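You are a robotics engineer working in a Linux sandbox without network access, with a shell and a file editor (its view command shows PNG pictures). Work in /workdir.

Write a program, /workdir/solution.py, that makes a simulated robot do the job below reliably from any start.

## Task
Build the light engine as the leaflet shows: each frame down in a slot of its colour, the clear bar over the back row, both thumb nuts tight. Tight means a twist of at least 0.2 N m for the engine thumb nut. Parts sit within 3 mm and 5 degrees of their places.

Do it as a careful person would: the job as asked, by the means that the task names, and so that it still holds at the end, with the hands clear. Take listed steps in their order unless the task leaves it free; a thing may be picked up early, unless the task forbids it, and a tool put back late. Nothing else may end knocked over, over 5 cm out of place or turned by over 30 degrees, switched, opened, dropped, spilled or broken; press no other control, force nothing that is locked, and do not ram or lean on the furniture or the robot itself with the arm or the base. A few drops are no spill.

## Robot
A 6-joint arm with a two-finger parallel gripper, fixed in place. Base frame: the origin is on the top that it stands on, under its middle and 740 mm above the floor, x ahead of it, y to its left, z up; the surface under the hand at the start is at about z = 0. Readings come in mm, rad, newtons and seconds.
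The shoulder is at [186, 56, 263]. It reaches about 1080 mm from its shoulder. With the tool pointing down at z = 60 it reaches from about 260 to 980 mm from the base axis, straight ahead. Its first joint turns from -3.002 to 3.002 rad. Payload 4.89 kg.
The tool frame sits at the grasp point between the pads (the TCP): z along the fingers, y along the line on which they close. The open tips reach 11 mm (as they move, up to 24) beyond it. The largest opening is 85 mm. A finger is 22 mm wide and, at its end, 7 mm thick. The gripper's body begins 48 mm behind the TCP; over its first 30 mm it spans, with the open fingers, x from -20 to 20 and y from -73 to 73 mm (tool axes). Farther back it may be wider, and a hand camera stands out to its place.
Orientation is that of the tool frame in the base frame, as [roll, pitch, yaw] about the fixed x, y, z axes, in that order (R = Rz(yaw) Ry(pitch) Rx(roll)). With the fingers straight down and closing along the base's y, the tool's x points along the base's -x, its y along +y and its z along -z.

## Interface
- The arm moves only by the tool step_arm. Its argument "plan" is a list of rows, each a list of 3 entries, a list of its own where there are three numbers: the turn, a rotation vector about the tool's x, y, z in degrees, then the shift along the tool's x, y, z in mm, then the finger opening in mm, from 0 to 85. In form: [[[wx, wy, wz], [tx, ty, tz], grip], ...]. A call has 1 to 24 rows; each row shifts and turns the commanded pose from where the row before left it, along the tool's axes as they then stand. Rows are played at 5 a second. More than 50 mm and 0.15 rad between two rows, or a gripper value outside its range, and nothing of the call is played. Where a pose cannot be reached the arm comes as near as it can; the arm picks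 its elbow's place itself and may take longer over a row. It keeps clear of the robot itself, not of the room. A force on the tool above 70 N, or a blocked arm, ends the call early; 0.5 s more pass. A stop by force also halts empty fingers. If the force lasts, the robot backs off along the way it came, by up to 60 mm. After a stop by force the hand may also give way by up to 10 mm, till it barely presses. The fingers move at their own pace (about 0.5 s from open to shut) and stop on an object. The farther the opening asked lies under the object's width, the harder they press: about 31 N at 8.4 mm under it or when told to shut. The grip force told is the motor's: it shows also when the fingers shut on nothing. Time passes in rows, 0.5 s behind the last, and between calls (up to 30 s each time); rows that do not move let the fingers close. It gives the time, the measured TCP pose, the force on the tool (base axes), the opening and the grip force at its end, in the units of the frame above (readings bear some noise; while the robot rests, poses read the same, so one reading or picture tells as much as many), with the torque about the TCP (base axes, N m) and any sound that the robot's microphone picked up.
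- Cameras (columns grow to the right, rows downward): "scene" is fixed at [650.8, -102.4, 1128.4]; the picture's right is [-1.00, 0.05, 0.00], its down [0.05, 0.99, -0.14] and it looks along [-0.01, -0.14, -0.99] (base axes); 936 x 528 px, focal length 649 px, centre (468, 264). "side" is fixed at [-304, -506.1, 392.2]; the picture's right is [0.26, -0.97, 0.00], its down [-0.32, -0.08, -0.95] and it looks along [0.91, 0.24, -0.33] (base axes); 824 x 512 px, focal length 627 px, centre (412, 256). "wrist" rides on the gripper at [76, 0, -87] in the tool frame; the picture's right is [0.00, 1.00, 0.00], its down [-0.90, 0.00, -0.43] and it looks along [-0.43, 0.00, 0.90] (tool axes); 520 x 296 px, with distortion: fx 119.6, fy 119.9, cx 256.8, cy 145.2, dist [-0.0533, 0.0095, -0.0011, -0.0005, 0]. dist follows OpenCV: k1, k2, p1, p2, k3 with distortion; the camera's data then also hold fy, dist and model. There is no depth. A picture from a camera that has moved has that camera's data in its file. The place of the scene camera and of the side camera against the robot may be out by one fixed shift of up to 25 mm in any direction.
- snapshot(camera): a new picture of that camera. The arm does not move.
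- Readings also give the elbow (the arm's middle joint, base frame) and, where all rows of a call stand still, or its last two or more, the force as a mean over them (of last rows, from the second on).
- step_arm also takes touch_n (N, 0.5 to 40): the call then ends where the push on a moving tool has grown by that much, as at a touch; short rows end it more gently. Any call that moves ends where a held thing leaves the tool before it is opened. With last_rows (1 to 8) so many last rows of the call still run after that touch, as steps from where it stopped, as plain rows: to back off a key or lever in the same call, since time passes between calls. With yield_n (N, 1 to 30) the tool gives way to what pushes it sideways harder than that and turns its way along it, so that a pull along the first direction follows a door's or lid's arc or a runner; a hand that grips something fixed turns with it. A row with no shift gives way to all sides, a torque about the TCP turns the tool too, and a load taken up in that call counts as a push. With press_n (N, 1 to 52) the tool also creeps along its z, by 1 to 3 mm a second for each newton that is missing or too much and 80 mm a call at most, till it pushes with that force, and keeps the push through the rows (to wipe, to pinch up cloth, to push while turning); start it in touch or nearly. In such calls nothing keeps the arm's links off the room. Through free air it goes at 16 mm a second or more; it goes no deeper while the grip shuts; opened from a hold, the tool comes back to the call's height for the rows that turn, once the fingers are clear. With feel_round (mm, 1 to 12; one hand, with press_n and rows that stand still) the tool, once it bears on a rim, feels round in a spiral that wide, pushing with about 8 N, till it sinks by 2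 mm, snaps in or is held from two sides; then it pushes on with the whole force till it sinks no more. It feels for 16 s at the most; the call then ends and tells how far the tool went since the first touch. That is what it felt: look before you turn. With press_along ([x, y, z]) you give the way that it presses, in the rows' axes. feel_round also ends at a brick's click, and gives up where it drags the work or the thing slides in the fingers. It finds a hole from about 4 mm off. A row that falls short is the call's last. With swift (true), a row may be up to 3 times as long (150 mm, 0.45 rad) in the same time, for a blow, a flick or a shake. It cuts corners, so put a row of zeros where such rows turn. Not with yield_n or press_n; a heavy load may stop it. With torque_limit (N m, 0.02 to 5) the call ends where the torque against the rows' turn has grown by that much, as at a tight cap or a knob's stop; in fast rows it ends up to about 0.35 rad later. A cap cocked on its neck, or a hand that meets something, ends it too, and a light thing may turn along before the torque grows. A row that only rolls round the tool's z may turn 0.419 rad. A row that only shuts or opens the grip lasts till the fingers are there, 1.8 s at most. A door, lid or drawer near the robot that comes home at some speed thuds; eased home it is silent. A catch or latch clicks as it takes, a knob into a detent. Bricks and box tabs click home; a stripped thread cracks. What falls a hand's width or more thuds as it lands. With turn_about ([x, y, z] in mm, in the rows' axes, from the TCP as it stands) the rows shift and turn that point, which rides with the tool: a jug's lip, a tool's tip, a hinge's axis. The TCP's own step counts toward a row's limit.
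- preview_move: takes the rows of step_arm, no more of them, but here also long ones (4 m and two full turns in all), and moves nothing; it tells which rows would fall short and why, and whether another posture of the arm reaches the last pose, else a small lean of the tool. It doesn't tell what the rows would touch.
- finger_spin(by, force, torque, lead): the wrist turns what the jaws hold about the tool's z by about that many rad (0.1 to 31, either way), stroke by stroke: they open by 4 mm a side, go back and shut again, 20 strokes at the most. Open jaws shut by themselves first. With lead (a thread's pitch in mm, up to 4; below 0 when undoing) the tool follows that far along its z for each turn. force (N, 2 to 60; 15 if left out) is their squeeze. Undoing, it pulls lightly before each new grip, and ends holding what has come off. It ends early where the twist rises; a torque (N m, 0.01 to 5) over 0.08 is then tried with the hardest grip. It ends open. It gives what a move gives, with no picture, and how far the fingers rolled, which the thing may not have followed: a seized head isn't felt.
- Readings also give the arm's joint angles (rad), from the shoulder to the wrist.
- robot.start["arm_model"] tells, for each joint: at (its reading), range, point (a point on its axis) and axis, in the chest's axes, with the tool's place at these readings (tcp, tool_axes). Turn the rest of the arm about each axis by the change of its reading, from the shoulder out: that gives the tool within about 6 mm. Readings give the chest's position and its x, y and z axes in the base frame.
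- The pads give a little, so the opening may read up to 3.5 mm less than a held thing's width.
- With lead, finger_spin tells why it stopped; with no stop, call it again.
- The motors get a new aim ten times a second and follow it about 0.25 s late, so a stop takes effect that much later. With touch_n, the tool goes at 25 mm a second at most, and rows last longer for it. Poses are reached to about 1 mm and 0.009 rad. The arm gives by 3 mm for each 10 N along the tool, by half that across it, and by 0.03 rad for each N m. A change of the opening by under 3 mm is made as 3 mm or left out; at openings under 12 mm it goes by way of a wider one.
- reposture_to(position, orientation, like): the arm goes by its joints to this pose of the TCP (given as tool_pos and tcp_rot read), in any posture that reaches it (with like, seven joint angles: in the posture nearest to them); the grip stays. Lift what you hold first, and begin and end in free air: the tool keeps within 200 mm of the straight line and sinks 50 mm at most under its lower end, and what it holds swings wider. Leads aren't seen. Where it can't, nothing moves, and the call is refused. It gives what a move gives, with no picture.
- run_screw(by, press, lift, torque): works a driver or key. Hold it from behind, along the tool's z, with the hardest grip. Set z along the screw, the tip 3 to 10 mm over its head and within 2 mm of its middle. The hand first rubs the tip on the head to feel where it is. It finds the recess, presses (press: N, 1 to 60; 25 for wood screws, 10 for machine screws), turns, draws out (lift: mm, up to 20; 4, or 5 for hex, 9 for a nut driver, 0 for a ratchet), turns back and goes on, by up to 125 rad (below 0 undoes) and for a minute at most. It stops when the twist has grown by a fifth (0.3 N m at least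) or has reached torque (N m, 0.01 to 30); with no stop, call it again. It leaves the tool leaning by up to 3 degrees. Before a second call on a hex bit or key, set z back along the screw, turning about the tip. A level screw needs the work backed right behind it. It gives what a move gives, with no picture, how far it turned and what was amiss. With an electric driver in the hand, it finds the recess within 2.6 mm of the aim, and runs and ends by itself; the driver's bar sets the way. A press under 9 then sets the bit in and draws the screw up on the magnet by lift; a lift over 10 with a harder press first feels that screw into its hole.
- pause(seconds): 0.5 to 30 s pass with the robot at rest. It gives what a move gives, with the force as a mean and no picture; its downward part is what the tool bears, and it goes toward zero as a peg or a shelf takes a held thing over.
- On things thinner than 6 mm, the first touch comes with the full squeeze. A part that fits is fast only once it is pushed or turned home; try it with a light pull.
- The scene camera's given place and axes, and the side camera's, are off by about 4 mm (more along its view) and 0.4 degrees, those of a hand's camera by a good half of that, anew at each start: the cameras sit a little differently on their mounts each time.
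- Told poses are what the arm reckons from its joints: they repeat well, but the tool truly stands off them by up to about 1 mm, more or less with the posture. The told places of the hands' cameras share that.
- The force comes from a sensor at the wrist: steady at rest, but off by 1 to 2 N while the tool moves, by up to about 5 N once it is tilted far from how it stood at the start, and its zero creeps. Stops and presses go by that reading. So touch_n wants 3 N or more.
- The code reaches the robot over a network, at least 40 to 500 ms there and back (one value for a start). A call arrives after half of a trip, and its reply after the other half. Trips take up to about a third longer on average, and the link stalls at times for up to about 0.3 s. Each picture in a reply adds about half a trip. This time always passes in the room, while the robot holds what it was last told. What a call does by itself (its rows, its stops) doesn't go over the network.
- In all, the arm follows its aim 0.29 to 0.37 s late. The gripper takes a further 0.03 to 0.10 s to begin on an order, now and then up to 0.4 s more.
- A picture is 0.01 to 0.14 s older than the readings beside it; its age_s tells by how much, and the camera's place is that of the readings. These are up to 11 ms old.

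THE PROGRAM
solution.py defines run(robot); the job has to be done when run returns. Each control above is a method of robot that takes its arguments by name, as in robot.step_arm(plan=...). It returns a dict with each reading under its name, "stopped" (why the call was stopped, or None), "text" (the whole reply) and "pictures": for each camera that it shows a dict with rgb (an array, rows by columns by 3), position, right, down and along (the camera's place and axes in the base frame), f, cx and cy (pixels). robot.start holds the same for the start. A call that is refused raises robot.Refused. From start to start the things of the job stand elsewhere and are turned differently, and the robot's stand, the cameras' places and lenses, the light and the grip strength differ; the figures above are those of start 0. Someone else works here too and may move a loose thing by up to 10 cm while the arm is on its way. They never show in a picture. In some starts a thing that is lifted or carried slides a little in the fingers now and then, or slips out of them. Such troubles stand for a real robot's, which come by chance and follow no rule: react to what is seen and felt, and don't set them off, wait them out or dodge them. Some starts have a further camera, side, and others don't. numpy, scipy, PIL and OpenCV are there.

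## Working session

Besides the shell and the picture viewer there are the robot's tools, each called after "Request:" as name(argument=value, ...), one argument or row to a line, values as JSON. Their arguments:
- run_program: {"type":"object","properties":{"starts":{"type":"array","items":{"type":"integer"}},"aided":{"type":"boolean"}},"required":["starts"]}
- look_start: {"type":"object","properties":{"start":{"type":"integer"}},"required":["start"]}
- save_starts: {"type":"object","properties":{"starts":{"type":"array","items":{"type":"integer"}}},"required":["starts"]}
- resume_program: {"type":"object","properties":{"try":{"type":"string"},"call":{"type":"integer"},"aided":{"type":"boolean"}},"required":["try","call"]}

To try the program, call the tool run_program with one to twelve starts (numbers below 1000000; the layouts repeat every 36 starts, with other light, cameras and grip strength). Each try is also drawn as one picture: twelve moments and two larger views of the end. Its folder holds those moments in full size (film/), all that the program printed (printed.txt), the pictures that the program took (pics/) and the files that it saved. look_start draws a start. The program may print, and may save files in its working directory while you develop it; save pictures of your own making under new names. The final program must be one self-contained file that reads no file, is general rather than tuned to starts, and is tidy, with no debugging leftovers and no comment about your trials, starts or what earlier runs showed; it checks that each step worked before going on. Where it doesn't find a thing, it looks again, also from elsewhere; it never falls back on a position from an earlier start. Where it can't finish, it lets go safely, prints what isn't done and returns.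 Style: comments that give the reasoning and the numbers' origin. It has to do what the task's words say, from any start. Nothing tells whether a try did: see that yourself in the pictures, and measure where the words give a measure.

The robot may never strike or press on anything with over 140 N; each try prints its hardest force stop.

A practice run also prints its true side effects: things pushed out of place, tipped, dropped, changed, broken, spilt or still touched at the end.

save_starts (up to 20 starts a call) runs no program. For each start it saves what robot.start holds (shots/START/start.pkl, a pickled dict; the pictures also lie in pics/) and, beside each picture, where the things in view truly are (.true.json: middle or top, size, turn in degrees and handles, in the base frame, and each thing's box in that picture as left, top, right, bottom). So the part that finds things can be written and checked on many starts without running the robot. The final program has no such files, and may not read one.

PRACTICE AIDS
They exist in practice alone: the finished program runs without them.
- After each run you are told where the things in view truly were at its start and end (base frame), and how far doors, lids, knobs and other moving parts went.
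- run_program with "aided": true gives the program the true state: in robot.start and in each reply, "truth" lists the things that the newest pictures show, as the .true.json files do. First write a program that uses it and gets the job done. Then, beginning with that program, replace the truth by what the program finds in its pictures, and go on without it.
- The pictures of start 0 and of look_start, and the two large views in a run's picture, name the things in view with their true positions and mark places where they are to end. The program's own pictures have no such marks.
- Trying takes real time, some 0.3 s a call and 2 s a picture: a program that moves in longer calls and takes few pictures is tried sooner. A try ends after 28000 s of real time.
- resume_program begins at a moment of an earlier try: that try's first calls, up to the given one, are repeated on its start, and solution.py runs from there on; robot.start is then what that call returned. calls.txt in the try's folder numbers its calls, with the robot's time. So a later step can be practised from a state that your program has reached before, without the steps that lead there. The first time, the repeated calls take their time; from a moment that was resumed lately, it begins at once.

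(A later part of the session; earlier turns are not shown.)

```bash
cd /workdir && wc -l src/*.py && cat mk.py && cat src/job.py
```

```text
   141 src/arm.py
   267 src/eyes.py
   122 src/fallen.py
   261 src/job.py
   217 src/models.py
   262 src/plan.py
   306 src/sight.py
   264 src/vision.py
   126 src/world.py
  1966 total
import sys,re
files=['src/%s.py'%n for n in 'vision arm models world sight fallen plan eyes job'.split()]+sys.argv[1:]
out=[re.sub(r'^from (vision|arm|models|world|sight|fallen|plan|eyes|job) import \*\n','',open(f).read(),flags=re.M).strip('\n') for f in files]
open('solution.py','w').write('\n\n\n'.join(out)+'\n')
from eyes import *

# ---------------------------------------------------------------------------------------------
# The job.
# ---------------------------------------------------------------------------------------------

class Job(Survey):
    def ways_on(self, part, seat):
        """Where a part may go next, best first, as (poses, steepest lean of the hand). Only what stands
        upright goes to its seat. What has fallen is first brought onto the bare table, where its height is
        known exactly and the hand has room to lean, and is then set upright there."""
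        planner, up = self.planner, part.T[2, :3]
        if up[2] > 0.99:
            yield [self.world.engine.T @ seat], 50
        elif np.abs(up).max() > 0.97 and apply(part.T, part.kind.hull)[:, 2].min() < 2:
            yield planner.table_poses(part, RESTS[:1]), STEEPEST
            yield planner.half_way(part), STEEPEST
        yield planner.table_poses(part, [part.T[:3, :3]]), STEEPEST

    def over(self, stance, body):
        """The pose from which the hand looks before it goes to a stance."""
        return self.planner.raised(stance.clear, body, CRUISE)

    def choose(self, part, seat):
        """The best Move for a part, of those that the robot can carry out; None if there is none."""
        planner = self.planner
        for goals, steepest in self.ways_on(part, seat):
            for _ in range(6):
                move = goals and planner.transfer(part, goals, self.arm.T, steepest)
                if not move:
                    break
                body = Boxes([(pose(), hand_shape(move.width)), (inv(move.G), part.solids)])
                fetch = planner.route(self.arm.T, move.pick.clear, hand_boxes(move.pick.opening), planner.obstacles())
                bring = planner.route(move.pick.clear, self.over(move.place, body), body, planner.obstacles([part]))
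                if fetch is None or not self.arm.allows(fetch + [move.pick.T]):
                    planner.barred.append(move.pick.T)
                elif bring is None or not self.arm.allows(fetch + bring + [move.place.T]):
                    planner.barred.append(move.place.T)
                else:
                    return move
        return None

    def inspect(self, part, move):
        """Settles a part's pose from the posture in which it will be taken, so that the arm's own
        errors cancel. False if it isn't there."""
        world = self.world
        self.arm.grip(move.pick.opening)
        if not self.travel(self.over(move.pick, self.body())):
            self.planner.barred.append(move.pick.T)
            return False
        view, point = self.picture(), part.middle()
        if part.rack:
            self.settle_rack(part.rack, [view])
        self.refresh(view, point)
        if part.T is None:
            return False
        T, matches = fit([view], world.bodies([part]), part.solids, part.T, (1.5, 1.5, 0, 0, 0, 1.5), pose(part.middle()), (1, 0.5, 0))
        if presence([view], world.bodies([part]), part.solids, T) > 0.2:
            part.T = T
            return part.name != 'fan' or self.read_label(part, view)
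        if part.rack:
            self.find_rack(part.rack)
            point = part.middle()
        part.lose(point, part.tumbled)
        return False

    def read_label(self, fan, view):
        """The fan's outline doesn't tell its front from its back; only the label on its hub does."""
        side = label_side(view, fan.T)
        for yaw in self.yaws_from(yaw_of(fan.T) + 90, 2):
            if side == 0:
                side = sum(label_side(v, fan.T) for v in self.look(fan.middle(), 75, [yaw, yaw + 30, yaw - 30], 30, -15))
        if side > 0:
            fan.T = fan.T @ HALF_TURN[1]
        return side != 0

    def retreat(self):
        self.arm.go(self.planner.raised(lifted(self.arm.T, LIFT), self.body(), 0), 15)

    def pick(self, part, move):
        """Takes a part and lifts it; False if the hand doesn't find it as it was seen."""
        arm, stance = self.arm, move.pick
        if abs(arm.opening - stance.opening) > 1:
            arm.grip(stance.opening)
        if not self.travel(lifted(stance.T, LIFT)):
            self.planner.barred.append(stance.T)
            return False
        arm.creep(stance.T, 4, 5)
        if arm.T[2, 3] - stance.T[2, 3] < 2:
            arm.grip(0)
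            # The pads give, so the opening reads up to 3.5 mm under the width.
            if -3.5 < arm.width - move.width < 2.5:
                # The pads have centred and squared the part; only along their faces does it lie as it stood.
                self.held, self.G, arm.load = part, nudged(move.G, offset(stance.T, arm.T) * (1, 0, 1, 0, 1, 0)), arm.width
                part.T = part.rack = None
                if not arm.creep(lifted(arm.T, LIFT), 5, 15):
                    return True
                self.held = None
            arm.grip(stance.opening)
        self.planner.barred.append(stance.T)
        part.lose(apply(stance.T @ inv(move.G), part.kind.centre), tumbled=True)
        self.retreat()
        return False

    def aim(self, holder, target, trust):
        """Looks at the part in the hand and at its place, and gives the tool pose that brings it there.
        Parts slide down in the fingers; otherwise the grip as it was taken is known better than a
        picture tells it, unless that differs clearly or is to be trusted."""
        world, part, view = self.world, self.held, self.view()
        load = self.arm.T @ inv(self.G)
        if holder:
            others = world.bodies([holder] + world.load_of(holder)) + [(load, part.solids)]
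            seen = fit([view], others, world.loaded(holder), holder.T, (1, 1, 0.3, 0, 0, 0.15), softs=(1, 0.5, 0))[0]
            target = seen @ inv(holder.T) @ target
        seen = fit([view], world.bodies(), part.solids, load, (2, 0.3, 3, 0.3, 4, 0.5), self.arm.T)[0]
        moved = apply(seen, part.kind.centre) - apply(load, part.kind.centre)
        if not (trust or np.linalg.norm(moved[:2]) > 2.5 or np.linalg.norm(offset(load, seen)[3:]) > 0.1):
            seen = lifted(load, moved[2])
        return target @ inv(seen) @ self.arm.T

    def lower(self, goal, entry):
        """Lowers the part in the hand till it bears; True if it has then gone in by most of `entry`."""
        arm = self.arm
        arm.go(lifted(goal, arm.T[2, 3] - goal[2, 3]))
        arm.creep(lifted(goal, entry + 5), 5, 6)
        for feel in (True, False):
            # Friction in a guide can stop the hand early, so it pushes on for as long as the part sinks.
            for _ in range(3):
                before = arm.T[2, 3]
                arm.creep(lifted(goal, -6), 1.5, 8)
                if arm.T[2, 3] < goal[2, 3] + 1 or before - arm.T[2, 3] < 0.4:
                    break
            if arm.T[2, 3] - goal[2, 3] < 0.45 * entry:
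                return True
            if feel:
                arm.play([arm.T] * 2, press_n=9, feel_round=3, press_along=(-arm.T[2, :3]).tolist())
                goal = pose((*arm.T[:2, 3], goal[2, 3]), arm.T[:3, :3])
        return False

    def place(self, move):
        """Brings the part in the hand to its place and lets it go; False if it is still in the hand."""
        arm, part = self.arm, self.held
        target, entry = move.place.T @ inv(move.G), part.kind.entry
        above = self.over(move.place.T, self.body(), entry)
        for attempt in range(4):
            if not self.travel(above):
                break
            # The bar's holes lie so far apart that the least turn in the fingers matters.
            goal = self.aim(move.holder, target, attempt % 2 != (part.tumbled or part.name == 'bar'))
            if np.linalg.norm(offset(goal, move.place.T)[3:]) > 0.06 and not self.planner.stance(goal, move.width, 6, self.planner.obstacles()):
                break
            if self.lower(goal, entry if move.holder else 12):
                arm.grip(move.place.opening)
                self.held, part.T, part.fitted = None, target, move.holder is self.world.engine
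                part.rack, part.tumbled = None if part.fitted else move.holder, target[2, 2] < 0.99 and not part.fitted
                self.retreat()
                return True
            arm.shift((0, 0, above[2, 3] - arm.T[2, 3]), 5)
        self.planner.barred.append(move.place.T)
        return False

    def unload(self):
        """Sets down whatever is in the hand on a free spot, just as it is held."""
        arm, part = self.arm, self.held
        for x, y in self.planner.free_spots(part, arm.T[:3, 3]):
            for yaw in (0, 45, -45, 90, -90):
                T = pose((x, y, 0), rot_z(yaw) @ arm.T[:3, :3])
                if self.travel(self.planner.raised(T, self.body(), CRUISE)):
                    arm.creep(lifted(arm.T, -hand_boxes(round(arm.width)).heights(arm.T).min()), 4, 5)
                    arm.grip(min(arm.width + 20, 85))
                    self.held = None
                    part.lose(arm.T[:3, 3].copy(), tumbled=True)
                    return self.retreat()
        raise Failure(f'there is no way to set the {part.name} part down')

    def after_slip(self):
        """Rises with the fingers still shut, so that they brush nothing."""
        part, self.held = self.held, None
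        part.lose(self.arm.T[:3, 3].copy(), tumbled=True)
        self.arm.go(self.planner.raised(self.arm.T, self.body(), CRUISE + 25), 10, touch_n=15)
        if self.arm.width > 2:
            self.held = part
            self.unload()

    def stands_fitted(self, part, views):
        """Whether the views show a part in its seat, within the 3 mm and 5 degrees that are allowed."""
        others = self.world.bodies([part])
        T = fit(views, others, part.solids, part.T, (1.5, 1.5, 2, 1.5, 1.5, 1.5), pose(part.middle()), (1, 0.5, 0))[0]
        return presence(views, others, part.solids, T) > 0.25 and np.linalg.norm(apply(T, part.kind.centre) - part.middle()) < 3

    def advance(self, part, seat):
        """One try at bringing a part to its seat, or nearer to that."""
        world = self.world
        if part.T is None:
            self.search(part)
            if part.kind.apart(part.T, world.engine.T @ seat) < 3 and part.name != 'fan':
                part.T, part.fitted = world.engine.T @ seat, True
                return
        move = self.choose(part, seat)
        if move and not self.inspect(part, move):
            return
        move = move and self.choose(part, seat)
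        if not move:
            # What was barred may not be in the way once the part has been looked at again.
            self.planner.barred.clear()
            part.lose(part.middle(), tumbled=True)
        elif self.pick(part, move):
            if not self.place(move):
                self.unload()
            elif part.fitted and not self.stands_fitted(part, [self.view()]):
                part.lose(part.middle(), tumbled=True)

    def install(self, part, seat):
        self.planner.barred.clear()
        for _ in range(10):
            try:
                self.advance(part, seat)
            except Slip:
                self.after_slip()
            if part.fitted:
                return
        raise Failure(f'the {part.name} part does not go into its place')

    def tighten(self, nut):
        """Runs a nut down its stud and tightens it."""
        arm, planner, world = self.arm, self.planner, self.world
        # The finger tips end just under the knurled head, and the wrist starts from the middle of its range.
        tools = [hand(nut.T[:3, 3] + (0, 0, 9 + tip(25)), yaw) for yaw in range(0, 360, 30)]
        arm.grip(39)
        T = next((T for T in sorted(tools, key=lambda T: abs(self.kin.to_wrist(T)[5])) if self.travel(lifted(T, 30))), None)
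        if T is None:
            raise Failure('the hand cannot be brought over a thumb nut')
        arm.creep(T, 3, 5)
        stopped = None
        for _ in range(5):
            # Half as much again as the 0.2 N m that count as tight; the thread's pitch is 1 mm.
            stopped = arm.read(self.robot.finger_spin(by=12.5, force=15, lead=1.0, torque=0.3))
            if stopped:
                break
        arm.opening = 39
        self.retreat()
        nut.T = lifted(nut.T, POST_TOP + 3 - nut.T[2, 3])
        return 'torque asked' in (stopped or '') and self.stands_fitted(nut, [self.view()])

    def build(self):
        self.survey()
        for part, (_, seat) in zip(self.world.parts, self.world.steps):
            self.install(part, seat)
            if part.name == 'nut' and not self.tighten(part):
                raise Failure('a thumb nut is not tight')
        self.arm.grip(85)
        views = [view for yaw in self.yaws_from(yaw_of(self.world.engine.T), 2) for view in self.look(self.world.engine.T[:3, 3], 130, [yaw + 90])]
        print([p.name for p in self.world.parts if not self.stands_fitted(p, views)])


def run(robot):
    job = Job(robot)
    try:
        job.build()
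    except (Failure, robot.Refused) as reason:
        print('Not done:', reason)
```

```bash
cd /workdir && cat src/plan.py
```

```text
from world import *

# ---------------------------------------------------------------------------------------------
# Choosing grips and routes.
# ---------------------------------------------------------------------------------------------

CRUISE = 60.0    # everything that moves keeps this height on its way: no loose part stands taller than 56 mm
LIFT = 45.0      # a part is drawn straight up by this much, out of any pocket and past its neighbours
STEEPEST = 68.0  # degrees that the hand can lean before its wrist comes too near the table
UP = pose((0, 0, LIFT))


class Grips:
    """Every way to hold a kind of part: the tool's pose G in the part's frame, the width between the
    pads and a cost."""

    def __init__(self, kind):
        rows = []
        for pinch in kind.pinches:
            weight = apply(inv(pinch.T), kind.centre)[[0, 2]]
            for turn in np.radians(np.arange(0, 360, 7.5)):
                axes = np.array([[np.cos(turn), np.sin(turn)], [np.sin(turn), -np.cos(turn)]])
                (a, b), (a0, b0) = axes @ pinch.bear.T, axes @ weight
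                sides, depths = a0 + np.arange(-24, 25, 3.0), b.min() + np.r_[3.5:7.5, 7.5:38:2]

                def under_pad(points, value=1.0):
                    a, b = axes @ points.T
                    return ((np.abs(a - sides[:, None]) < 11) * value) @ ((b < depths[:, None]) & (b > depths[:, None] - 37.5)).T

                area = under_pad(pinch.bear)
                mid_a, mid_b = (under_pad(pinch.bear, c) / np.maximum(area, 1) for c in (a, b))
                # A good hold is large, lies in the middle of the pad and near the part's own middle.
                cost = (pinch.cost + 3 * np.maximum(1 - area / pinch.area, 0) + 0.05 * np.abs(mid_a - sides[:, None])
                        + 0.03 * np.abs(mid_a - a0) + 0.01 * np.abs(mid_b - b0))
                usable = area > np.minimum(0.3 * pinch.area, 45)
                if pinch.spare is not None:
                    usable &= under_pad(pinch.spare) == 0
                frame = pinch.T @ pose(R=rot([0, np.pi - turn, 0]))
                for i, j in zip(*np.nonzero(usable & (cost < cost.min() + 3.2))):
                    G = frame @ pose((-sides[i], 0, depths[j] - tip(pinch.width)))
                    rows += [(G @ S, pinch.width, cost[i, j]) for S in HALF_TURN]
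        self.G, self.width, self.cost = (np.array(column) for column in zip(*rows))
        self.own = Boxes([(pose(), kind.solids)])

    def widest(self, g):
        """By how much the jaws can open from a grip with no other piece of the part in the hand's way; 0 if not at all."""
        def is_clear(slack):
            return self.own.gaps(hand_boxes(self.width[g] + slack, self.width[g] + 2), self.G[g], 3).min() > 0.3
        return max(itertools.takewhile(is_clear, (6, 10, 14)), default=0)


@functools.lru_cache(None)
def grips_of(kind):
    return Grips(kind)


@functools.lru_cache(None)
def hand_boxes(opening, shut=None):
    return Boxes([(pose(), hand_shape(opening, shut))])


def tilt_of(T):
    """Degrees between the fingers and straight down."""
    return np.degrees(np.arccos(np.clip(-T[..., 2, 2], -1, 1)))


def lean_cost(tilt):
    return 0.025 * tilt + 0.0004 * tilt ** 2


@functools.lru_cache(None)
def hand_points(width):
    """Points on the hand as it comes down round a part of that width, denser on the pads."""
    solids = hand_shape(width + 6, width)
    return np.concatenate([apply(s.T, (HULL if k < 2 else CORNERS) * s.half) for k, s in enumerate(solids)])


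class Stance:
    """The hand round a part: tool pose, the opening with which it comes and goes, and a cost."""

    def __init__(self, T, opening, cost):
        self.T, self.opening, self.cost = T, opening, cost
        self.clear = None    # the pose from which it comes in a straight line, and to which it goes back


class Move:
    """One transfer: the grip G and its width, where it is taken and where it is let go."""

    def __init__(self, G, width, pick, place):
        self.G, self.width, self.pick, self.place = G, width, pick, place
        self.holder = None    # the engine or rack that takes the part; None for the bare table


class Planner:
    def __init__(self, world, kin):
        self.world, self.kin = world, kin
        self.barred = []    # tool poses that the robot has declined or where the hand met something

    def obstacles(self, but=()):
        """All that is known to stand about. The leaflet's prop can't be seen, so the room behind it counts as filled."""
        leaflet = self.world.leaflet
        return Boxes(self.world.bodies(but) + ([] if leaflet.T is None else [(leaflet.T, leaflet_shape(260))]))

    def arm_is_clear(self, T, obstacles):
        """The links beyond the shoulder keep off the mast, and 15 mm from the table and from all that stands on it."""
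        a, b, radius = (np.array(column) for column in zip(*self.kin.links(T)[2:]))
        X = a + (b - a) * np.linspace(0, 1, 9)[:, None, None]
        room = np.minimum(obstacles.distances(X.reshape(-1, 3)).min(1).reshape(9, -1), X[..., 2]) - 15
        return bool(np.all(np.minimum(room, np.linalg.norm((X - MAST.T[:3, 3])[..., :2], axis=2) - MAST.half[0]) > radius))

    def is_free(self, T, body, obstacles, margin=8.0, floor=CRUISE - 4):
        return (self.kin.reaches(T) and body.heights(T).min() > floor and obstacles.gaps(body, T, margin + 1).min() > margin
                and self.arm_is_clear(T, obstacles))

    def is_open(self, T, obstacles):
        """The arm gets there and LIFT above it, and nothing within 20 mm and 10 degrees is barred."""
        return (self.kin.reaches(T) and self.kin.reaches(lifted(T, LIFT)) and self.arm_is_clear(T, obstacles) and not any(
            np.linalg.norm(T[:3, 3] - B[:3, 3]) < 20 and np.trace(T[:3, :3].T @ B[:3, :3]) > 2.97 for B in self.barred))

    def stance(self, T, width, widest, obstacles, exits=(UP,)):
        """How the hand fits round a part with the tool at T, coming along one of the exits; None if it doesn't."""
        best = None
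        for slack in range(6, widest + 1, 4):
            hand = hand_boxes(width + slack, width)
            # The table's height is known better than the places of the things on it.
            gap = min(obstacles.gaps(hand, T, 6).min(), 2 * hand.heights(T).min() + 0.5)
            if gap < 1.5:
                break
            cost = 0.06 * (6 - min(gap, 6)) ** 2 + 0.01 * (14 - slack) ** 2
            if best is None or cost < best.cost:
                best = Stance(T, width + slack, cost)
        if best is None or not self.is_open(T, obstacles):
            return None
        best.cost += lean_cost(tilt_of(T))
        best.clear = next((E @ T for E in exits if self.gap_along(E, T, hand_boxes(best.opening), obstacles) > 1.5), None)
        return None if best.clear is None else best

    def gap_along(self, E, T, body, obstacles):
        """The least gap that a body keeps as it is shifted from T by E, and then lifted on."""
        way = [pose(f * E[:3, 3]) @ T for f in (0.2, 0.45, 0.7, 1)] + [lifted(E @ T, 35)]
        return min(obstacles.gaps(body, P, 3).min() for P in way)

    def exits(self, part, obstacles):
        """The shifts by which a part is best drawn from where it lies: straight up, unless it would catch on something."""
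        slants = [UP] + [pose(rot_z(yaw) @ (aside, 0, LIFT)) for aside in (20, 45) for yaw in range(0, 360, 45)]
        gaps = np.minimum([self.gap_along(E, part.T, grips_of(part.kind).own, obstacles) for E in slants], 0.6)
        return [slants[k] for k in np.argsort(-gaps, kind='stable')[:5] if gaps[k] > gaps.max() - 1]

    def stances(self, poses, now, *how):
        """Up to three stances among tool poses, tried in the order of how little the wrist has to roll."""
        roll = self.kin.to_wrist(now)[5]
        poses = sorted(poses, key=lambda T: abs(self.kin.to_wrist(T)[5] - roll) + lean_cost(tilt_of(T)))
        tries = (self.stance(T, *how) for T in poses[:16])
        return list(itertools.islice(filter(None, tries), 3))

    def sift(self, part, poses, steepest, among=True):
        """A quick test of the grips for each pose of a part, against the heights of what stands round
        it: the cost of the hand's lean, or infinity where the hand can't come down."""
        grips, poses = grips_of(part.kind), np.array([T @ S for T in poses for S in part.kind.turns])
        poses = poses[np.unique(np.round(poses, 3) + 0.0, axis=0, return_index=True)[1]]
        lo, hi = poses[:, :2, 3].min(0) - 170, poses[:, :2, 3].max(0) + 170
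        top = skyline(self.world.bodies([part]), np.dstack(np.meshgrid(*map(np.arange, lo, hi, (2, 2)), indexing='ij')))
        top = cv2.erode(top, np.ones((2, 2), np.uint8))
        costs = np.full((len(poses), len(grips.G)), np.inf)
        for row, T in zip(costs, poses):
            tilts = np.degrees(np.arccos(np.clip(-grips.G[:, :3, 2] @ T[2, :3], -1, 1)))
            for width in set(grips.width):
                chosen = np.flatnonzero((tilts < steepest) & (grips.width == width) & among)
                tools = T @ grips.G[chosen]
                X = hand_points(width) @ tools[:, :3, :3].transpose(0, 2, 1) + tools[:, None, :3, 3]
                i, j = np.moveaxis(np.clip((X[..., :2] - lo) / 2 + 1, 0, np.array(top.shape) - 1).astype(int), -1, 0)
                chosen = chosen[np.all(X[..., 2] > top[i, j] + 0.5, axis=1)]
                row[chosen] = lean_cost(tilts[chosen])
        return poses, costs

    def transfer(self, part, goals, now, steepest):
        """The best Move that takes a part from where it lies to one of the goal poses, where the hand
        may lean by `steepest` degrees; None if there is none."""
        grips, obstacles = grips_of(part.kind), self.obstacles([part])
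        starts, ups = self.sift(part, [part.T], STEEPEST)
        ends, downs = self.sift(part, goals, steepest, np.isfinite(ups).any(0))
        bound = grips.cost + ups.min(0) + downs.min(0)
        best, least, budget, known, exits = None, np.inf, 600, {}, self.exits(part, obstacles)

        def is_open(T):
            """Remembered for like poses, since many grips differ by a few mm only."""
            key = np.round(T[:3] * (20, 20, 20, 1 / 15)).astype(int).tobytes()
            if key not in known:
                known[key] = self.is_open(T, obstacles)
            return known[key]

        for g in np.argsort(bound):
            if bound[g] >= least - 0.02 or budget <= 0:
                break
            G, width = grips.G[g], grips.width[g]
            options = [list(filter(is_open, poses[np.isfinite(costs[:, g])] @ G)) for poses, costs in ((starts, ups), (ends, downs))]
            widest = grips.widest(g) if all(options) else 0
            if widest:
                budget -= 1 if best is None else 6
                picks = self.stances(options[0], now, width, widest, obstacles, exits)
                places = picks and self.stances(options[1], picks[0].T, width, widest, obstacles)
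                for pick, place in itertools.product(picks, places):
                    rolls = [self.kin.to_wrist(T)[5] for T in (now, pick.T, place.T)]
                    cost = grips.cost[g] + pick.cost + place.cost + 0.02 * np.abs(np.diff(rolls)).sum()
                    if cost < least:
                        best, least = Move(inv(part.T) @ pick.T, width, pick, place), cost
        return best

    def free_spots(self, part, near):
        """Places (x, y) on the bare table, well within reach, with most room round them and not far to go."""
        world = self.world
        X = np.dstack(np.meshgrid(*map(np.arange, world.bench.min(0), world.bench.max(0), (30, 30)), [0.0])).reshape(-1, 3)
        out = np.linalg.norm((X - self.kin.base)[:, :2], axis=1)
        X = X[world.on_bench(X, 60) & (out > 400) & (out < 740)]
        room = self.obstacles([part]).distances(X + (0, 0, 15)).min(1)
        cost = (np.linalg.norm(X - near, axis=1) + np.linalg.norm(X - world.engine.T[:3, 3], axis=1)
                - 15 * np.minimum(room, part.kind.radius + 80))
        spots = []
        for p in X[np.argsort(cost), :2]:
            if len(spots) < 3 and all(np.linalg.norm(p - q) > 120 for q in spots):
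                spots.append(p)
        return spots

    def table_poses(self, part, rests):
        """Poses in which a part lies on one of the rests at a free spot, 25 mm or more from all else."""
        obstacles, own, spots = self.obstacles([part]), grips_of(part.kind).own, self.free_spots(part, part.middle())
        poses = [part.kind.lying(rot_z(yaw) @ R, *p) for p in spots for R in rests for yaw in range(0, 360, 45)]
        return [T for T in poses if obstacles.gaps(own, T, 26).min() > 25]

    def half_way(self, part):
        """The poses on a part's other steady faces from which the arm can set it upright in one move."""
        grips, obstacles, found = grips_of(part.kind), self.obstacles([part]), []
        poses, uprights = self.table_poses(part, [R for R in RESTS[1:] if part.kind.is_steady(R)]), self.table_poses(part, RESTS[:1])
        if poses and uprights:
            down = self.sift(part, uprights[:1], STEEPEST)[1].min(0)
            for T, up in zip(*self.sift(part, poses, STEEPEST, np.isfinite(down))):
                cost = grips.cost + up + down
                if any(np.isfinite(cost[g]) and self.is_open(T @ grips.G[g], obstacles) for g in np.argsort(cost)[:6]):
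                    found.append(T)
        return found

    def raised(self, T, body, height, pull=0):
        """T lifted until the body's lowest point has that height, and drawn towards the middle of the
        arm's range (560 mm out) by `pull`, or by as much more as brings it within reach."""
        T = lifted(T, max(0.0, height - body.heights(T).min()))
        out = np.r_[(T[:3, 3] - self.kin.base)[:2], 0]
        far = np.linalg.norm(out)
        tries = (pose(out / far * np.clip(560 - far, -d, d)) @ T for d in range(pull, 260, 10))
        return next((P for P in tries if self.kin.reaches(P)), T)

    def route(self, A, B, body, obstacles):
        """The corners of the lowest clear way from A to B: up, across and down. None if there is none."""
        def is_clear(P, Q, *limits):
            return all(self.is_free(T, body, obstacles, *limits) for T in self.kin.way(P, Q, 12, 0.08))

        if is_clear(A, B):
            return [B]
        for height, pull in sorted(itertools.product(CRUISE + np.arange(0, 330, 15), (0, 50, 100)), key=lambda t: t[0] + 1.4 * t[1]):
            a, b = self.raised(A, body, height, pull), self.raised(B, body, height, pull)
            if self.is_free(a, body, obstacles) and is_clear(a, b) and is_clear(A, a, 0.5, 0) and is_clear(b, B, 0.5, 0):
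                return [a, b, B]
        return None
```

```bash
cd /workdir && cat src/arm.py src/models.py
```

```text
from vision import *


def tool_pose(reply):
    return pose(reply['tool_pos'], Rotation.from_euler('xyz', reply['tcp_rot']).as_matrix())


def hand(p, yaw, tilt=0.0):
    """Tool pose at p, fingers down, camera towards yaw; a positive tilt swings the fingers towards the camera."""
    return pose(p, rot_z(yaw) @ np.diag([1.0, -1.0, -1.0]) @ rot([0, np.radians(tilt), 0]))


class Kinematics:
    def __init__(self, start):
        model = start['arm_model']
        keep = [0, 1, 3, 4, 5, 6]
        point, axis = np.array(model['point'])[keep], np.array(model['axis'])[keep]
        self.range = np.array(model['range'])[keep]
        self.base = point[0] + np.round(start['chest position'])
        self.upper, self.fore = (np.linalg.norm(np.cross(point[k + 1] - point[k], axis[1])) for k in (1, 2))
        self.beside = (point[4] - point[0]) @ axis[1]
        self.ahead = (point[4] - point[5]) @ axis[4]
        self.hand = (model['tcp'] - point[4]) @ axis[5]

    def to_wrist(self, T):
        x, z = T[:3, 0], T[:3, 2]
        w = T[:3, 3] - self.hand * z - self.base
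        far = max(np.hypot(w[0], w[1]), self.beside + 1)
        swing = np.arctan2(w[1], w[0]) - np.arcsin(self.beside / far)
        x, z = (rot([0, 0, -swing]) @ np.c_[x, z]).T
        pitch = np.arctan2(-z[0], -z[2])
        home = np.array([-np.cos(pitch), 0, np.sin(pitch)])
        roll = np.arctan2(np.cross(home, x) @ z, home @ x)
        return np.array([swing, np.sqrt(far ** 2 - self.beside ** 2), w[2], pitch, -np.arcsin(z[1]), roll])

    def from_wrist(self, w):
        swing, out, up, pitch, lean, roll = w
        S = rot([0, 0, swing])
        R = S @ rot([0, pitch, 0]) @ rot([-lean, 0, 0]) @ np.diag([-1.0, 1.0, -1.0]) @ rot([0, 0, roll])
        return pose(self.base + S @ [out, self.beside, up] + self.hand * R[:, 2], R)

    def joints(self, T):
        swing, out, up, pitch, lean, roll = self.to_wrist(T)
        out, up = out - self.ahead * np.cos(pitch), up + self.ahead * np.sin(pitch)
        bend = np.arccos(np.clip((out ** 2 + up ** 2 - self.upper ** 2 - self.fore ** 2) / (2 * self.upper * self.fore), -1, 1))
        lift = np.arctan2(out, up) - np.arctan2(self.fore * np.sin(bend), self.upper + self.fore * np.cos(bend))
        return np.array([swing, lift, bend, lift + bend - pitch, lean + np.pi / 2, roll])

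    def forward(self, q):
        pitch = q[1] + q[2] - q[3]
        out = self.upper * np.sin(q[1]) + self.fore * np.sin(q[1] + q[2]) + self.ahead * np.cos(pitch)
        up = self.upper * np.cos(q[1]) + self.fore * np.cos(q[1] + q[2]) - self.ahead * np.sin(pitch)
        return self.from_wrist([q[0], out, up, pitch, q[4] - np.pi / 2, q[5]])

    def links(self, T):
        """The arm as rods (end, end, radius) when the tool is at T; the radii are read from pictures of it."""
        swing, lift, bend = self.joints(T)[:3]
        _, out, up = self.to_wrist(T)[:3]
        elbow = self.upper * np.array([np.sin(lift), 0, np.cos(lift)])
        wrist = elbow + self.fore * np.array([np.sin(lift + bend), 0, np.cos(lift + bend)])
        centre, y = np.array([out, self.beside, up]), np.array([0, 1.0, 0])
        knee, z = wrist + self.beside * y, rot([0, 0, -swing]) @ T[:3, 2]
        rods = [(0 * y, (0, 0, -160), 66), (0 * y, 160 * y, 64), (138 * y, elbow + 138 * y, 60), (elbow + 160 * y, elbow, 62),
                (elbow + 7 * y, wrist + 7 * y, 45), (wrist - 15 * y, knee, 43), (knee + 0.2 * (knee - centre), centre, 43),
                (centre - 20 * z, centre + 100 * z, 43)]
        turn = pose(self.base, rot([0, 0, swing]))
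        return [(apply(turn, a), apply(turn, b), r) for a, b, r in rods]

    def reaches(self, T, spare=0.1):
        q = self.joints(T)
        return bool(0.25 < q[2] < 2.74 and np.all(q > self.range[:, 0] + spare) and np.all(q < self.range[:, 1] - spare))

    def way(self, A, B, step=45.0, turn=0.14):
        a, b = self.to_wrist(A), self.to_wrist(B)
        n = 1
        while True:
            poses = [self.from_wrist(a + (b - a) * k / n) for k in range(n + 1)]
            steps = np.array([offset(P, Q) for P, Q in zip(poses, poses[1:])]).reshape(n, 2, 3)
            need = (np.linalg.norm(steps, axis=2) / [step, turn]).max()
            if need <= 1:
                return poses[1:]
            n = max(n + 1, int(n * need))


class Slip(Exception):
    """The part in the hand is no longer held as it was."""


class Arm:
    """Moves to poses in the base frame, and keeps watch on what the fingers hold."""

    def __init__(self, robot):
        self.robot, self.kin = robot, Kinematics(robot.start)
        self.opening = 85.0    # as ordered
        self.load = None       # the width read when a part was gripped
        self.read(robot.start)

    def read(self, reply):
        self.T, self.width, stopped = tool_pose(reply), reply['width'], reply.get('stopped')
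        if self.load is not None and (abs(self.width - self.load) > 2.5 or 'left the tool' in (stopped or '')):
            self.load = None
            raise Slip
        return stopped

    def rows(self, poses):
        steps = [offset(A, B) for A, B in zip([self.T] + poses, poses)]
        return [[np.degrees(d[3:]).tolist(), d[:3].tolist(), float(self.opening)] for d in steps]

    def play(self, poses, **options):
        """One call through the poses. Like the moves below it gives why it was stopped, or None."""
        return self.read(self.robot.step_arm(plan=self.rows(poses), **options))

    def go(self, goal, step=45.0, **options):
        while True:
            poses = self.kin.way(self.T, goal, step)
            stopped = self.play(poses[:24], **options)
            if stopped or len(poses) <= 24:
                return stopped

    def shift(self, d, step=45.0, **options):
        n = int(np.clip(np.ceil(np.linalg.norm(d) / step), 1, 24))
        return self.play([pose(np.multiply(d, k / n)) @ self.T for k in range(1, n + 1)], **options)

    def creep(self, goal, step, touch):
        """Straight on to a pose's place, until the push on the tool has grown by `touch` newtons."""
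        return self.shift(goal[:3, 3] - self.T[:3, 3], step, touch_n=touch)

    def is_at(self, T, within):
        d = offset(self.T, T)
        return np.linalg.norm(d[:3]) < within and np.linalg.norm(d[3:]) < within / 100

    def allows(self, corners):
        """Whether the robot would go from here through these poses, as far as its own body and reach go."""
        ways = [self.kin.way(A, B) for A, B in zip([self.T] + corners, corners)]
        every = int(np.ceil(sum(map(len, ways)) / (24 - len(ways))))
        poses = [T for way in ways for T in way[::-every][::-1]]
        return 'would fall short' not in self.robot.preview_move(plan=self.rows(poses))

    def grip(self, opening):
        self.opening, self.load = opening, None
        self.play([self.T])
from vision import *

# ---------------------------------------------------------------------------------------------
# Shapes. Sizes are in mm, measured in the hand camera's pictures, by touch and by the jaws.
# A paint that ends in "." looks alike from all sides.
# ---------------------------------------------------------------------------------------------

DECK, GUIDE_TOP, POST_TOP, STUD_TOP, POST_X, BACK_ROW = 12.0, 33.0, 52.5, 71.0, 164.0, 76.0

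# The slots in the leaflet's order: colour, x, y, and the turn of the frame's width. The engine's
# x points to the right and its y to the back, as seen from the side of its name plate.
SLOTS = [('red', -86, 0, 90), ('green', -52, 34, 0), ('blue', -18, 0, 90),
         ('brown', -128, 76, 45), ('brown', -128, 0, -45), ('brown', 24, 0, 45),
         ('yellow', 24, 76, 45), ('purple', -52, 76, 45),
         ('orange', -128, 38, 0), ('orange', -90, 76, 90),
         ('teal', 60, 76, 90), ('pink', 86, 76, 90), ('white', 112, 76, 90), ('white', 138, 76, 90)]
PANELS = ('red', 'green', 'blue')    # these frames carry a ribbon on top
POCKETS = [flat(0, y, 6) for y in range(-108, 109, 36)]
ALONG_Y = rot([-np.pi / 2, 0, 0])


def channels(inner, outer, lip, gap, wall, top):
    """Two upright U-shaped guides that face each other along x."""
    z, solids = (DECK, top), []
    for s in (-1, 1):
        solids.append(box('guide.', (s * inner, s * outer), (-wall, wall), z))
        solids += [box('guide.', (s * lip, s * inner), (t * gap, t * wall), z) for t in (-1, 1)]
    return solids


def engine_shape():
    solids = [box('plate', (-178, 178), (-100, 102), (0, 4)), box('deck', (-174, 174), (-30, 100), (4, DECK)),
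              box('deck', (-88, -16), (-96, -30), (4, DECK)), box('label.', (28, 138), (-77.5, -47), (0, 4.2))]
    for colour, x, y, turn in SLOTS:
        mark = [box(colour + '.', (-13.8, 13.8), (-6.1, 6.1), (7, DECK + 0.1))]
        solids += placed(flat(x, y, 0, turn), channels(19, 21.3, 14.6, 3.7, 6.1, GUIDE_TOP) + mark)
    solids += placed(flat(113, 0), channels(21, 23.3, 16.7, 6.7, 9, 30))
    solids += placed(flat(-52, 0), channels(15.8, 18.4, 7.7, 15.8, 18.4, 20))
    solids += placed(flat(-52, -36), channels(27, 29.6, 23.3, 3.5, 6.2, GUIDE_TOP))
    for x in (-POST_X, POST_X):
        solids += [disc('guide.', x, BACK_ROW, (DECK, POST_TOP), 15), disc('stud', x, BACK_ROW, (POST_TOP, STUD_TOP), 5)]
    return solids


def rack_shape():
    solids = [box('rack', (-26, 26), (-126.5, 126.5), (0, 6))]
    solids += [box('wall', (s * 19.7, s * 22.2), (-126.5, 126.5), (6, 19)) for s in (-1, 1)]
    ends = [-126.5] + [P[1, 3] + s * 4.2 for P in POCKETS for s in (-1, 1)] + [126.5]
    return solids + [box('block', (-19.7, 19.7), ends[k:k + 2], (6, 18)) for k in range(0, 16, 2)]


def frame_shape(colour):
    solids = [box(colour, (-18, 18), (-3, 3), z) for z in ((1.3, 5.5), (30.5, 40))] + [box(colour, (-17, 17), (-2, 2), (0, 1.3))]
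    solids += [box(colour, (s * 14, s * 18), (-3, 3), (5.5, 30.5)) for s in (-1, 1)]
    solids.append(box('pane.', (-14, 14), (-1.5, 1.5), (5.5, 30.5)))
    if colour in PANELS:
        solids.append(box('ribbon', (-9.5, 9.5), (-1, 1), (40, 50)))
    return solids


def lens_shape():
    rings = [((7.4, 25), 31.7), ((-7, 7.4), 36.5), ((-20, -7), 40.9), ((-31, -20), 39)]
    barrel = [disc('black.', 0, 0, y, diameter) for y, diameter in rings]
    return [box('flange', (-26, 26), (25, 31), (0, 48))] + placed(pose((0, 0, 24), ALONG_Y), barrel)


def fan_shape():
    label = placed(pose((0, 0, 20), ALONG_Y), [disc('label.', 0, 0, (-6.1, 0), 14)])
    return [box('black', (-20, 20), (-6, 6), (0, 40))] + label


def prism_shape():
    return [box('base', (-15, 15), (-15, 15), (1.5, 6)), box('base', (-14, 14), (-14, 14), (0, 1.5)),
            box('glass', (-14.3, 14.3), (-14.3, 14.3), (6, 33)), box('cap', (-14.6, 14.6), (-14.6, 14.6), (33, 34.4))]


def bar_shape():
    holes = [disc('hole.', x, 0, (0, 3.1), 6) for x in (-POST_X, POST_X)]
    return [box('clear', (-178, 178), (-19.4, 19.4), (0, 3)), box('handle', (-34.5, 34.5), (-7.5, 7.5), (3, 21))] + holes


def nut_shape():
    return [disc('brass', 0, 0, (9.5, 20), 25.6), disc('brass', 0, 0, (0, 9.5), 13), disc('hole.', 0, 0, (-0.1, 20.1), 5.4)]


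def leaflet_shape(thick=4.0):
    """A board 306 mm high that leans back at 60 degrees from its foot, which runs along x."""
    return placed(pose(R=rot([np.radians(60), 0, 0])), [box('paper', (-212.5, 212.5), (0, 306), (-thick, 0))])


def stand_shape():
    """The robot's plate with the drum under it, in the base frame."""
    return [box('stand', (-118, 158), (-215, 125), (60, 102)), disc('stand', 10, 0, (0, 60), 280)]


MAST = disc('stand', -82, -173, (100, 1300), 60)    # rises from the plate


def tip(opening):
    """How far the finger tips reach beyond the TCP: they swing on links 57 mm long."""
    return -32.7 + np.sqrt(57 ** 2 - (opening / 2 - 6) ** 2)


def strut(a, b, thick, wide):
    """A link of the gripper between two points (y, z) of the tool frame."""
    (y, z), (dy, dz) = np.add(a, b) / 2, np.subtract(b, a)
    return Solid('hand', pose((0, y, z), rot([np.arctan2(dz, dy), 0, 0])), (wide, np.hypot(dy, dz) + thick, thick))


def hand_shape(opening, shut=None):
    """The hand in the tool frame, the two pads first; with shut, the pads fill their way to that opening."""
    shut = opening if shut is None else shut
    y, z = opening / 2, tip(opening)
    solids = [box('hand', (-11, 11), (s * shut / 2, s * (y + 7.5)), (z - 38, tip(shut))) for s in (-1, 1)]
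    for s in (-1, 1):
        knuckle, heel = (s * (y + 6.7), z - 44.3), (s * (y + 24.6), z - 50.8)
        solids += [strut((s * (y + 6), z - 19), (s * (y + 14), z - 42), 10, 15), strut(knuckle, heel, 12, 27),
                   strut((s * 12.7, -77), knuckle, 12, 39), strut((s * (58 + y / 7), -62 - y * 0.55), heel, 15, 27)]
    return solids + [box('hand', (-31, 31), (-42, 42), (-145, -63)), box('hand', (30, 97), (-18, 18), (-120, -83)),
                     box('hand', (-64, -30), (-25, 25), (-125, -82))]


# ---------------------------------------------------------------------------------------------
# Kinds of part, and the ways in which the jaws can hold them.
# ---------------------------------------------------------------------------------------------

def turned(axis, count):
    return [pose(R=rot(np.multiply(axis, 2 * np.pi * k / count))) for k in range(count)]


def rectangle(x, z):
    """Points 1 mm apart, so that their count is an area."""
    return np.array([(a, b) for a in np.arange(x[0] + 0.5, x[1]) for b in np.arange(z[0] + 0.5, z[1])])


class Pinch:
    """Two parallel faces of a part. T puts its y along the closing line, midway between them; the pads
    may bear on the points `bear` (x, z) and stay off `spare`. `area` (mm2) makes a sure hold, and
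    `cost` ranks the pinches of one part."""

    def __init__(self, T, width, bear, area, cost=0.0, spare=None):
        self.T, self.width, self.bear, self.area, self.cost, self.spare = T, width, bear, area, cost, spare


class Kind:
    """`turns` leave the part looking the same; `entry` is how deep it goes into its seat."""

    def __init__(self, name, solids, turns, entry, pinches):
        self.name, self.solids, self.turns, self.entry, self.pinches = name, solids, turns, entry, pinches
        self.hull = np.concatenate([outline(s) for s in solids])
        self.centre, self.size = (self.hull.min(0) + self.hull.max(0)) / 2, np.ptp(self.hull, axis=0)
        self.radius = np.linalg.norm(self.hull - self.centre, axis=1).max()

    def lying(self, R, x, y):
        """The pose in which the part, turned by R, rests on the table with its middle over (x, y)."""
        middle = R @ self.centre
        return pose((x - middle[0], y - middle[1], -(self.hull @ R[2]).min()), R)

    def is_steady(self, R):
        """Turned by R, it takes a lean of 15 degrees or more to tip it over."""
        x, y, z = np.abs(R) @ self.size
        return min(x, y) > 0.27 * z

    def apart(self, A, B):
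        """How far its points lie from each other in two poses (mm), turns that don't show aside."""
        return min(np.linalg.norm(apply(A @ S, self.hull) - apply(B, self.hull), axis=1).max() for S in self.turns)


ACROSS, UPRIGHT = rot_z(90), rot([np.pi / 2, 0, 0])
HALF_TURN = turned((0, 0, 1), 2)
# The six faces that a part can lie on, upright first and upside down last.
RESTS = [np.eye(3)] + [rot(np.multiply(axis, np.pi / 2)) for axis in ((1, 0, 0), (-1, 0, 0), (0, 1, 0), (0, -1, 0), (2, 0, 0))]


def frame_kind(colour):
    # Held by its edges, a frame shows its face to the hand camera. Held by its faces, the pads bear
    # on the rails, behind which the pane lies 1.5 mm deep.
    face = rectangle((-18, 18), (0, 40))
    rails = face[(np.abs(face[:, 0]) > 14) | (np.abs(face[:, 1] - 18) > 12.5)]
    pinches = [Pinch(pose(R=ACROSS), 36, rectangle((-3, 3), (0, 40)), 72), Pinch(pose(), 6, rails, 190, 0.5)]
    if colour not in PANELS:
        pinches.append(Pinch(pose((0, 0, 20), UPRIGHT), 40, rectangle((-18, 18), (-3, 3)), 72, 0.6))
    return Kind(colour, frame_shape(colour), HALF_TURN, GUIDE_TOP - DECK, pinches)


def lens_kind():
    flange = rectangle((-26, 26), (0, 48))
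    barrel = np.hypot(flange[:, 0], flange[:, 1] - 24) < 22
    rim = rectangle((-3, 3), (-24, 24))
    return Kind('lens', lens_shape(), [pose()], GUIDE_TOP - DECK,
                [Pinch(pose((0, 0, 24), ACROSS), 40, rectangle((-20, 7), (-7, 3)), 220),
                 Pinch(pose((0, 28, 0)), 6, flange[~barrel], 140, 1.0, flange[barrel]),
                 Pinch(pose((0, 28, 24), ACROSS), 52, rim, 90, 1.5),
                 Pinch(pose((0, 0, 24), rot([0, np.pi / 2, 0]) @ ACROSS), 40, rectangle((-20, 7), (-7, 7)), 220, 0.5)])


def fan_kind():
    hub = pose((0, 0, 20))
    return Kind('fan', fan_shape(), [hub @ S @ inv(hub) for S in turned((0, 1, 0), 4)], 30 - DECK,
                [Pinch(pose(R=ACROSS), 40, rectangle((-6, 6), (0, 40)), 140),
                 Pinch(pose(), 12, rectangle((-20, 20), (0, 40)), 250, 0.3),
                 Pinch(pose((0, 0, 20), UPRIGHT), 40, rectangle((-20, 20), (-6, 6)), 140, 0.3)])


def prism_kind():
    return Kind('prism', prism_shape(), turned((0, 0, 1), 4), 20 - DECK,
                [Pinch(pose(), 30, rectangle((-15, 15), (0, 34)), 260),
                 Pinch(pose((0, 0, 17), UPRIGHT), 34, rectangle((-15, 15), (-15, 15)), 260, 0.5)])


def bar_kind():
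    return Kind('bar', bar_shape(), HALF_TURN, STUD_TOP - POST_TOP, [Pinch(pose(), 14, rectangle((-35, 35), (5, 22)), 330)])


def nut_kind():
    # It slips 8 mm over the stud's plain end before the thread takes it.
    return Kind('nut', nut_shape(), turned((0, 0, 1), 24), 8.0, [Pinch(pose(), 25, rectangle((-4, 4), (8, 20)), 85)])
```

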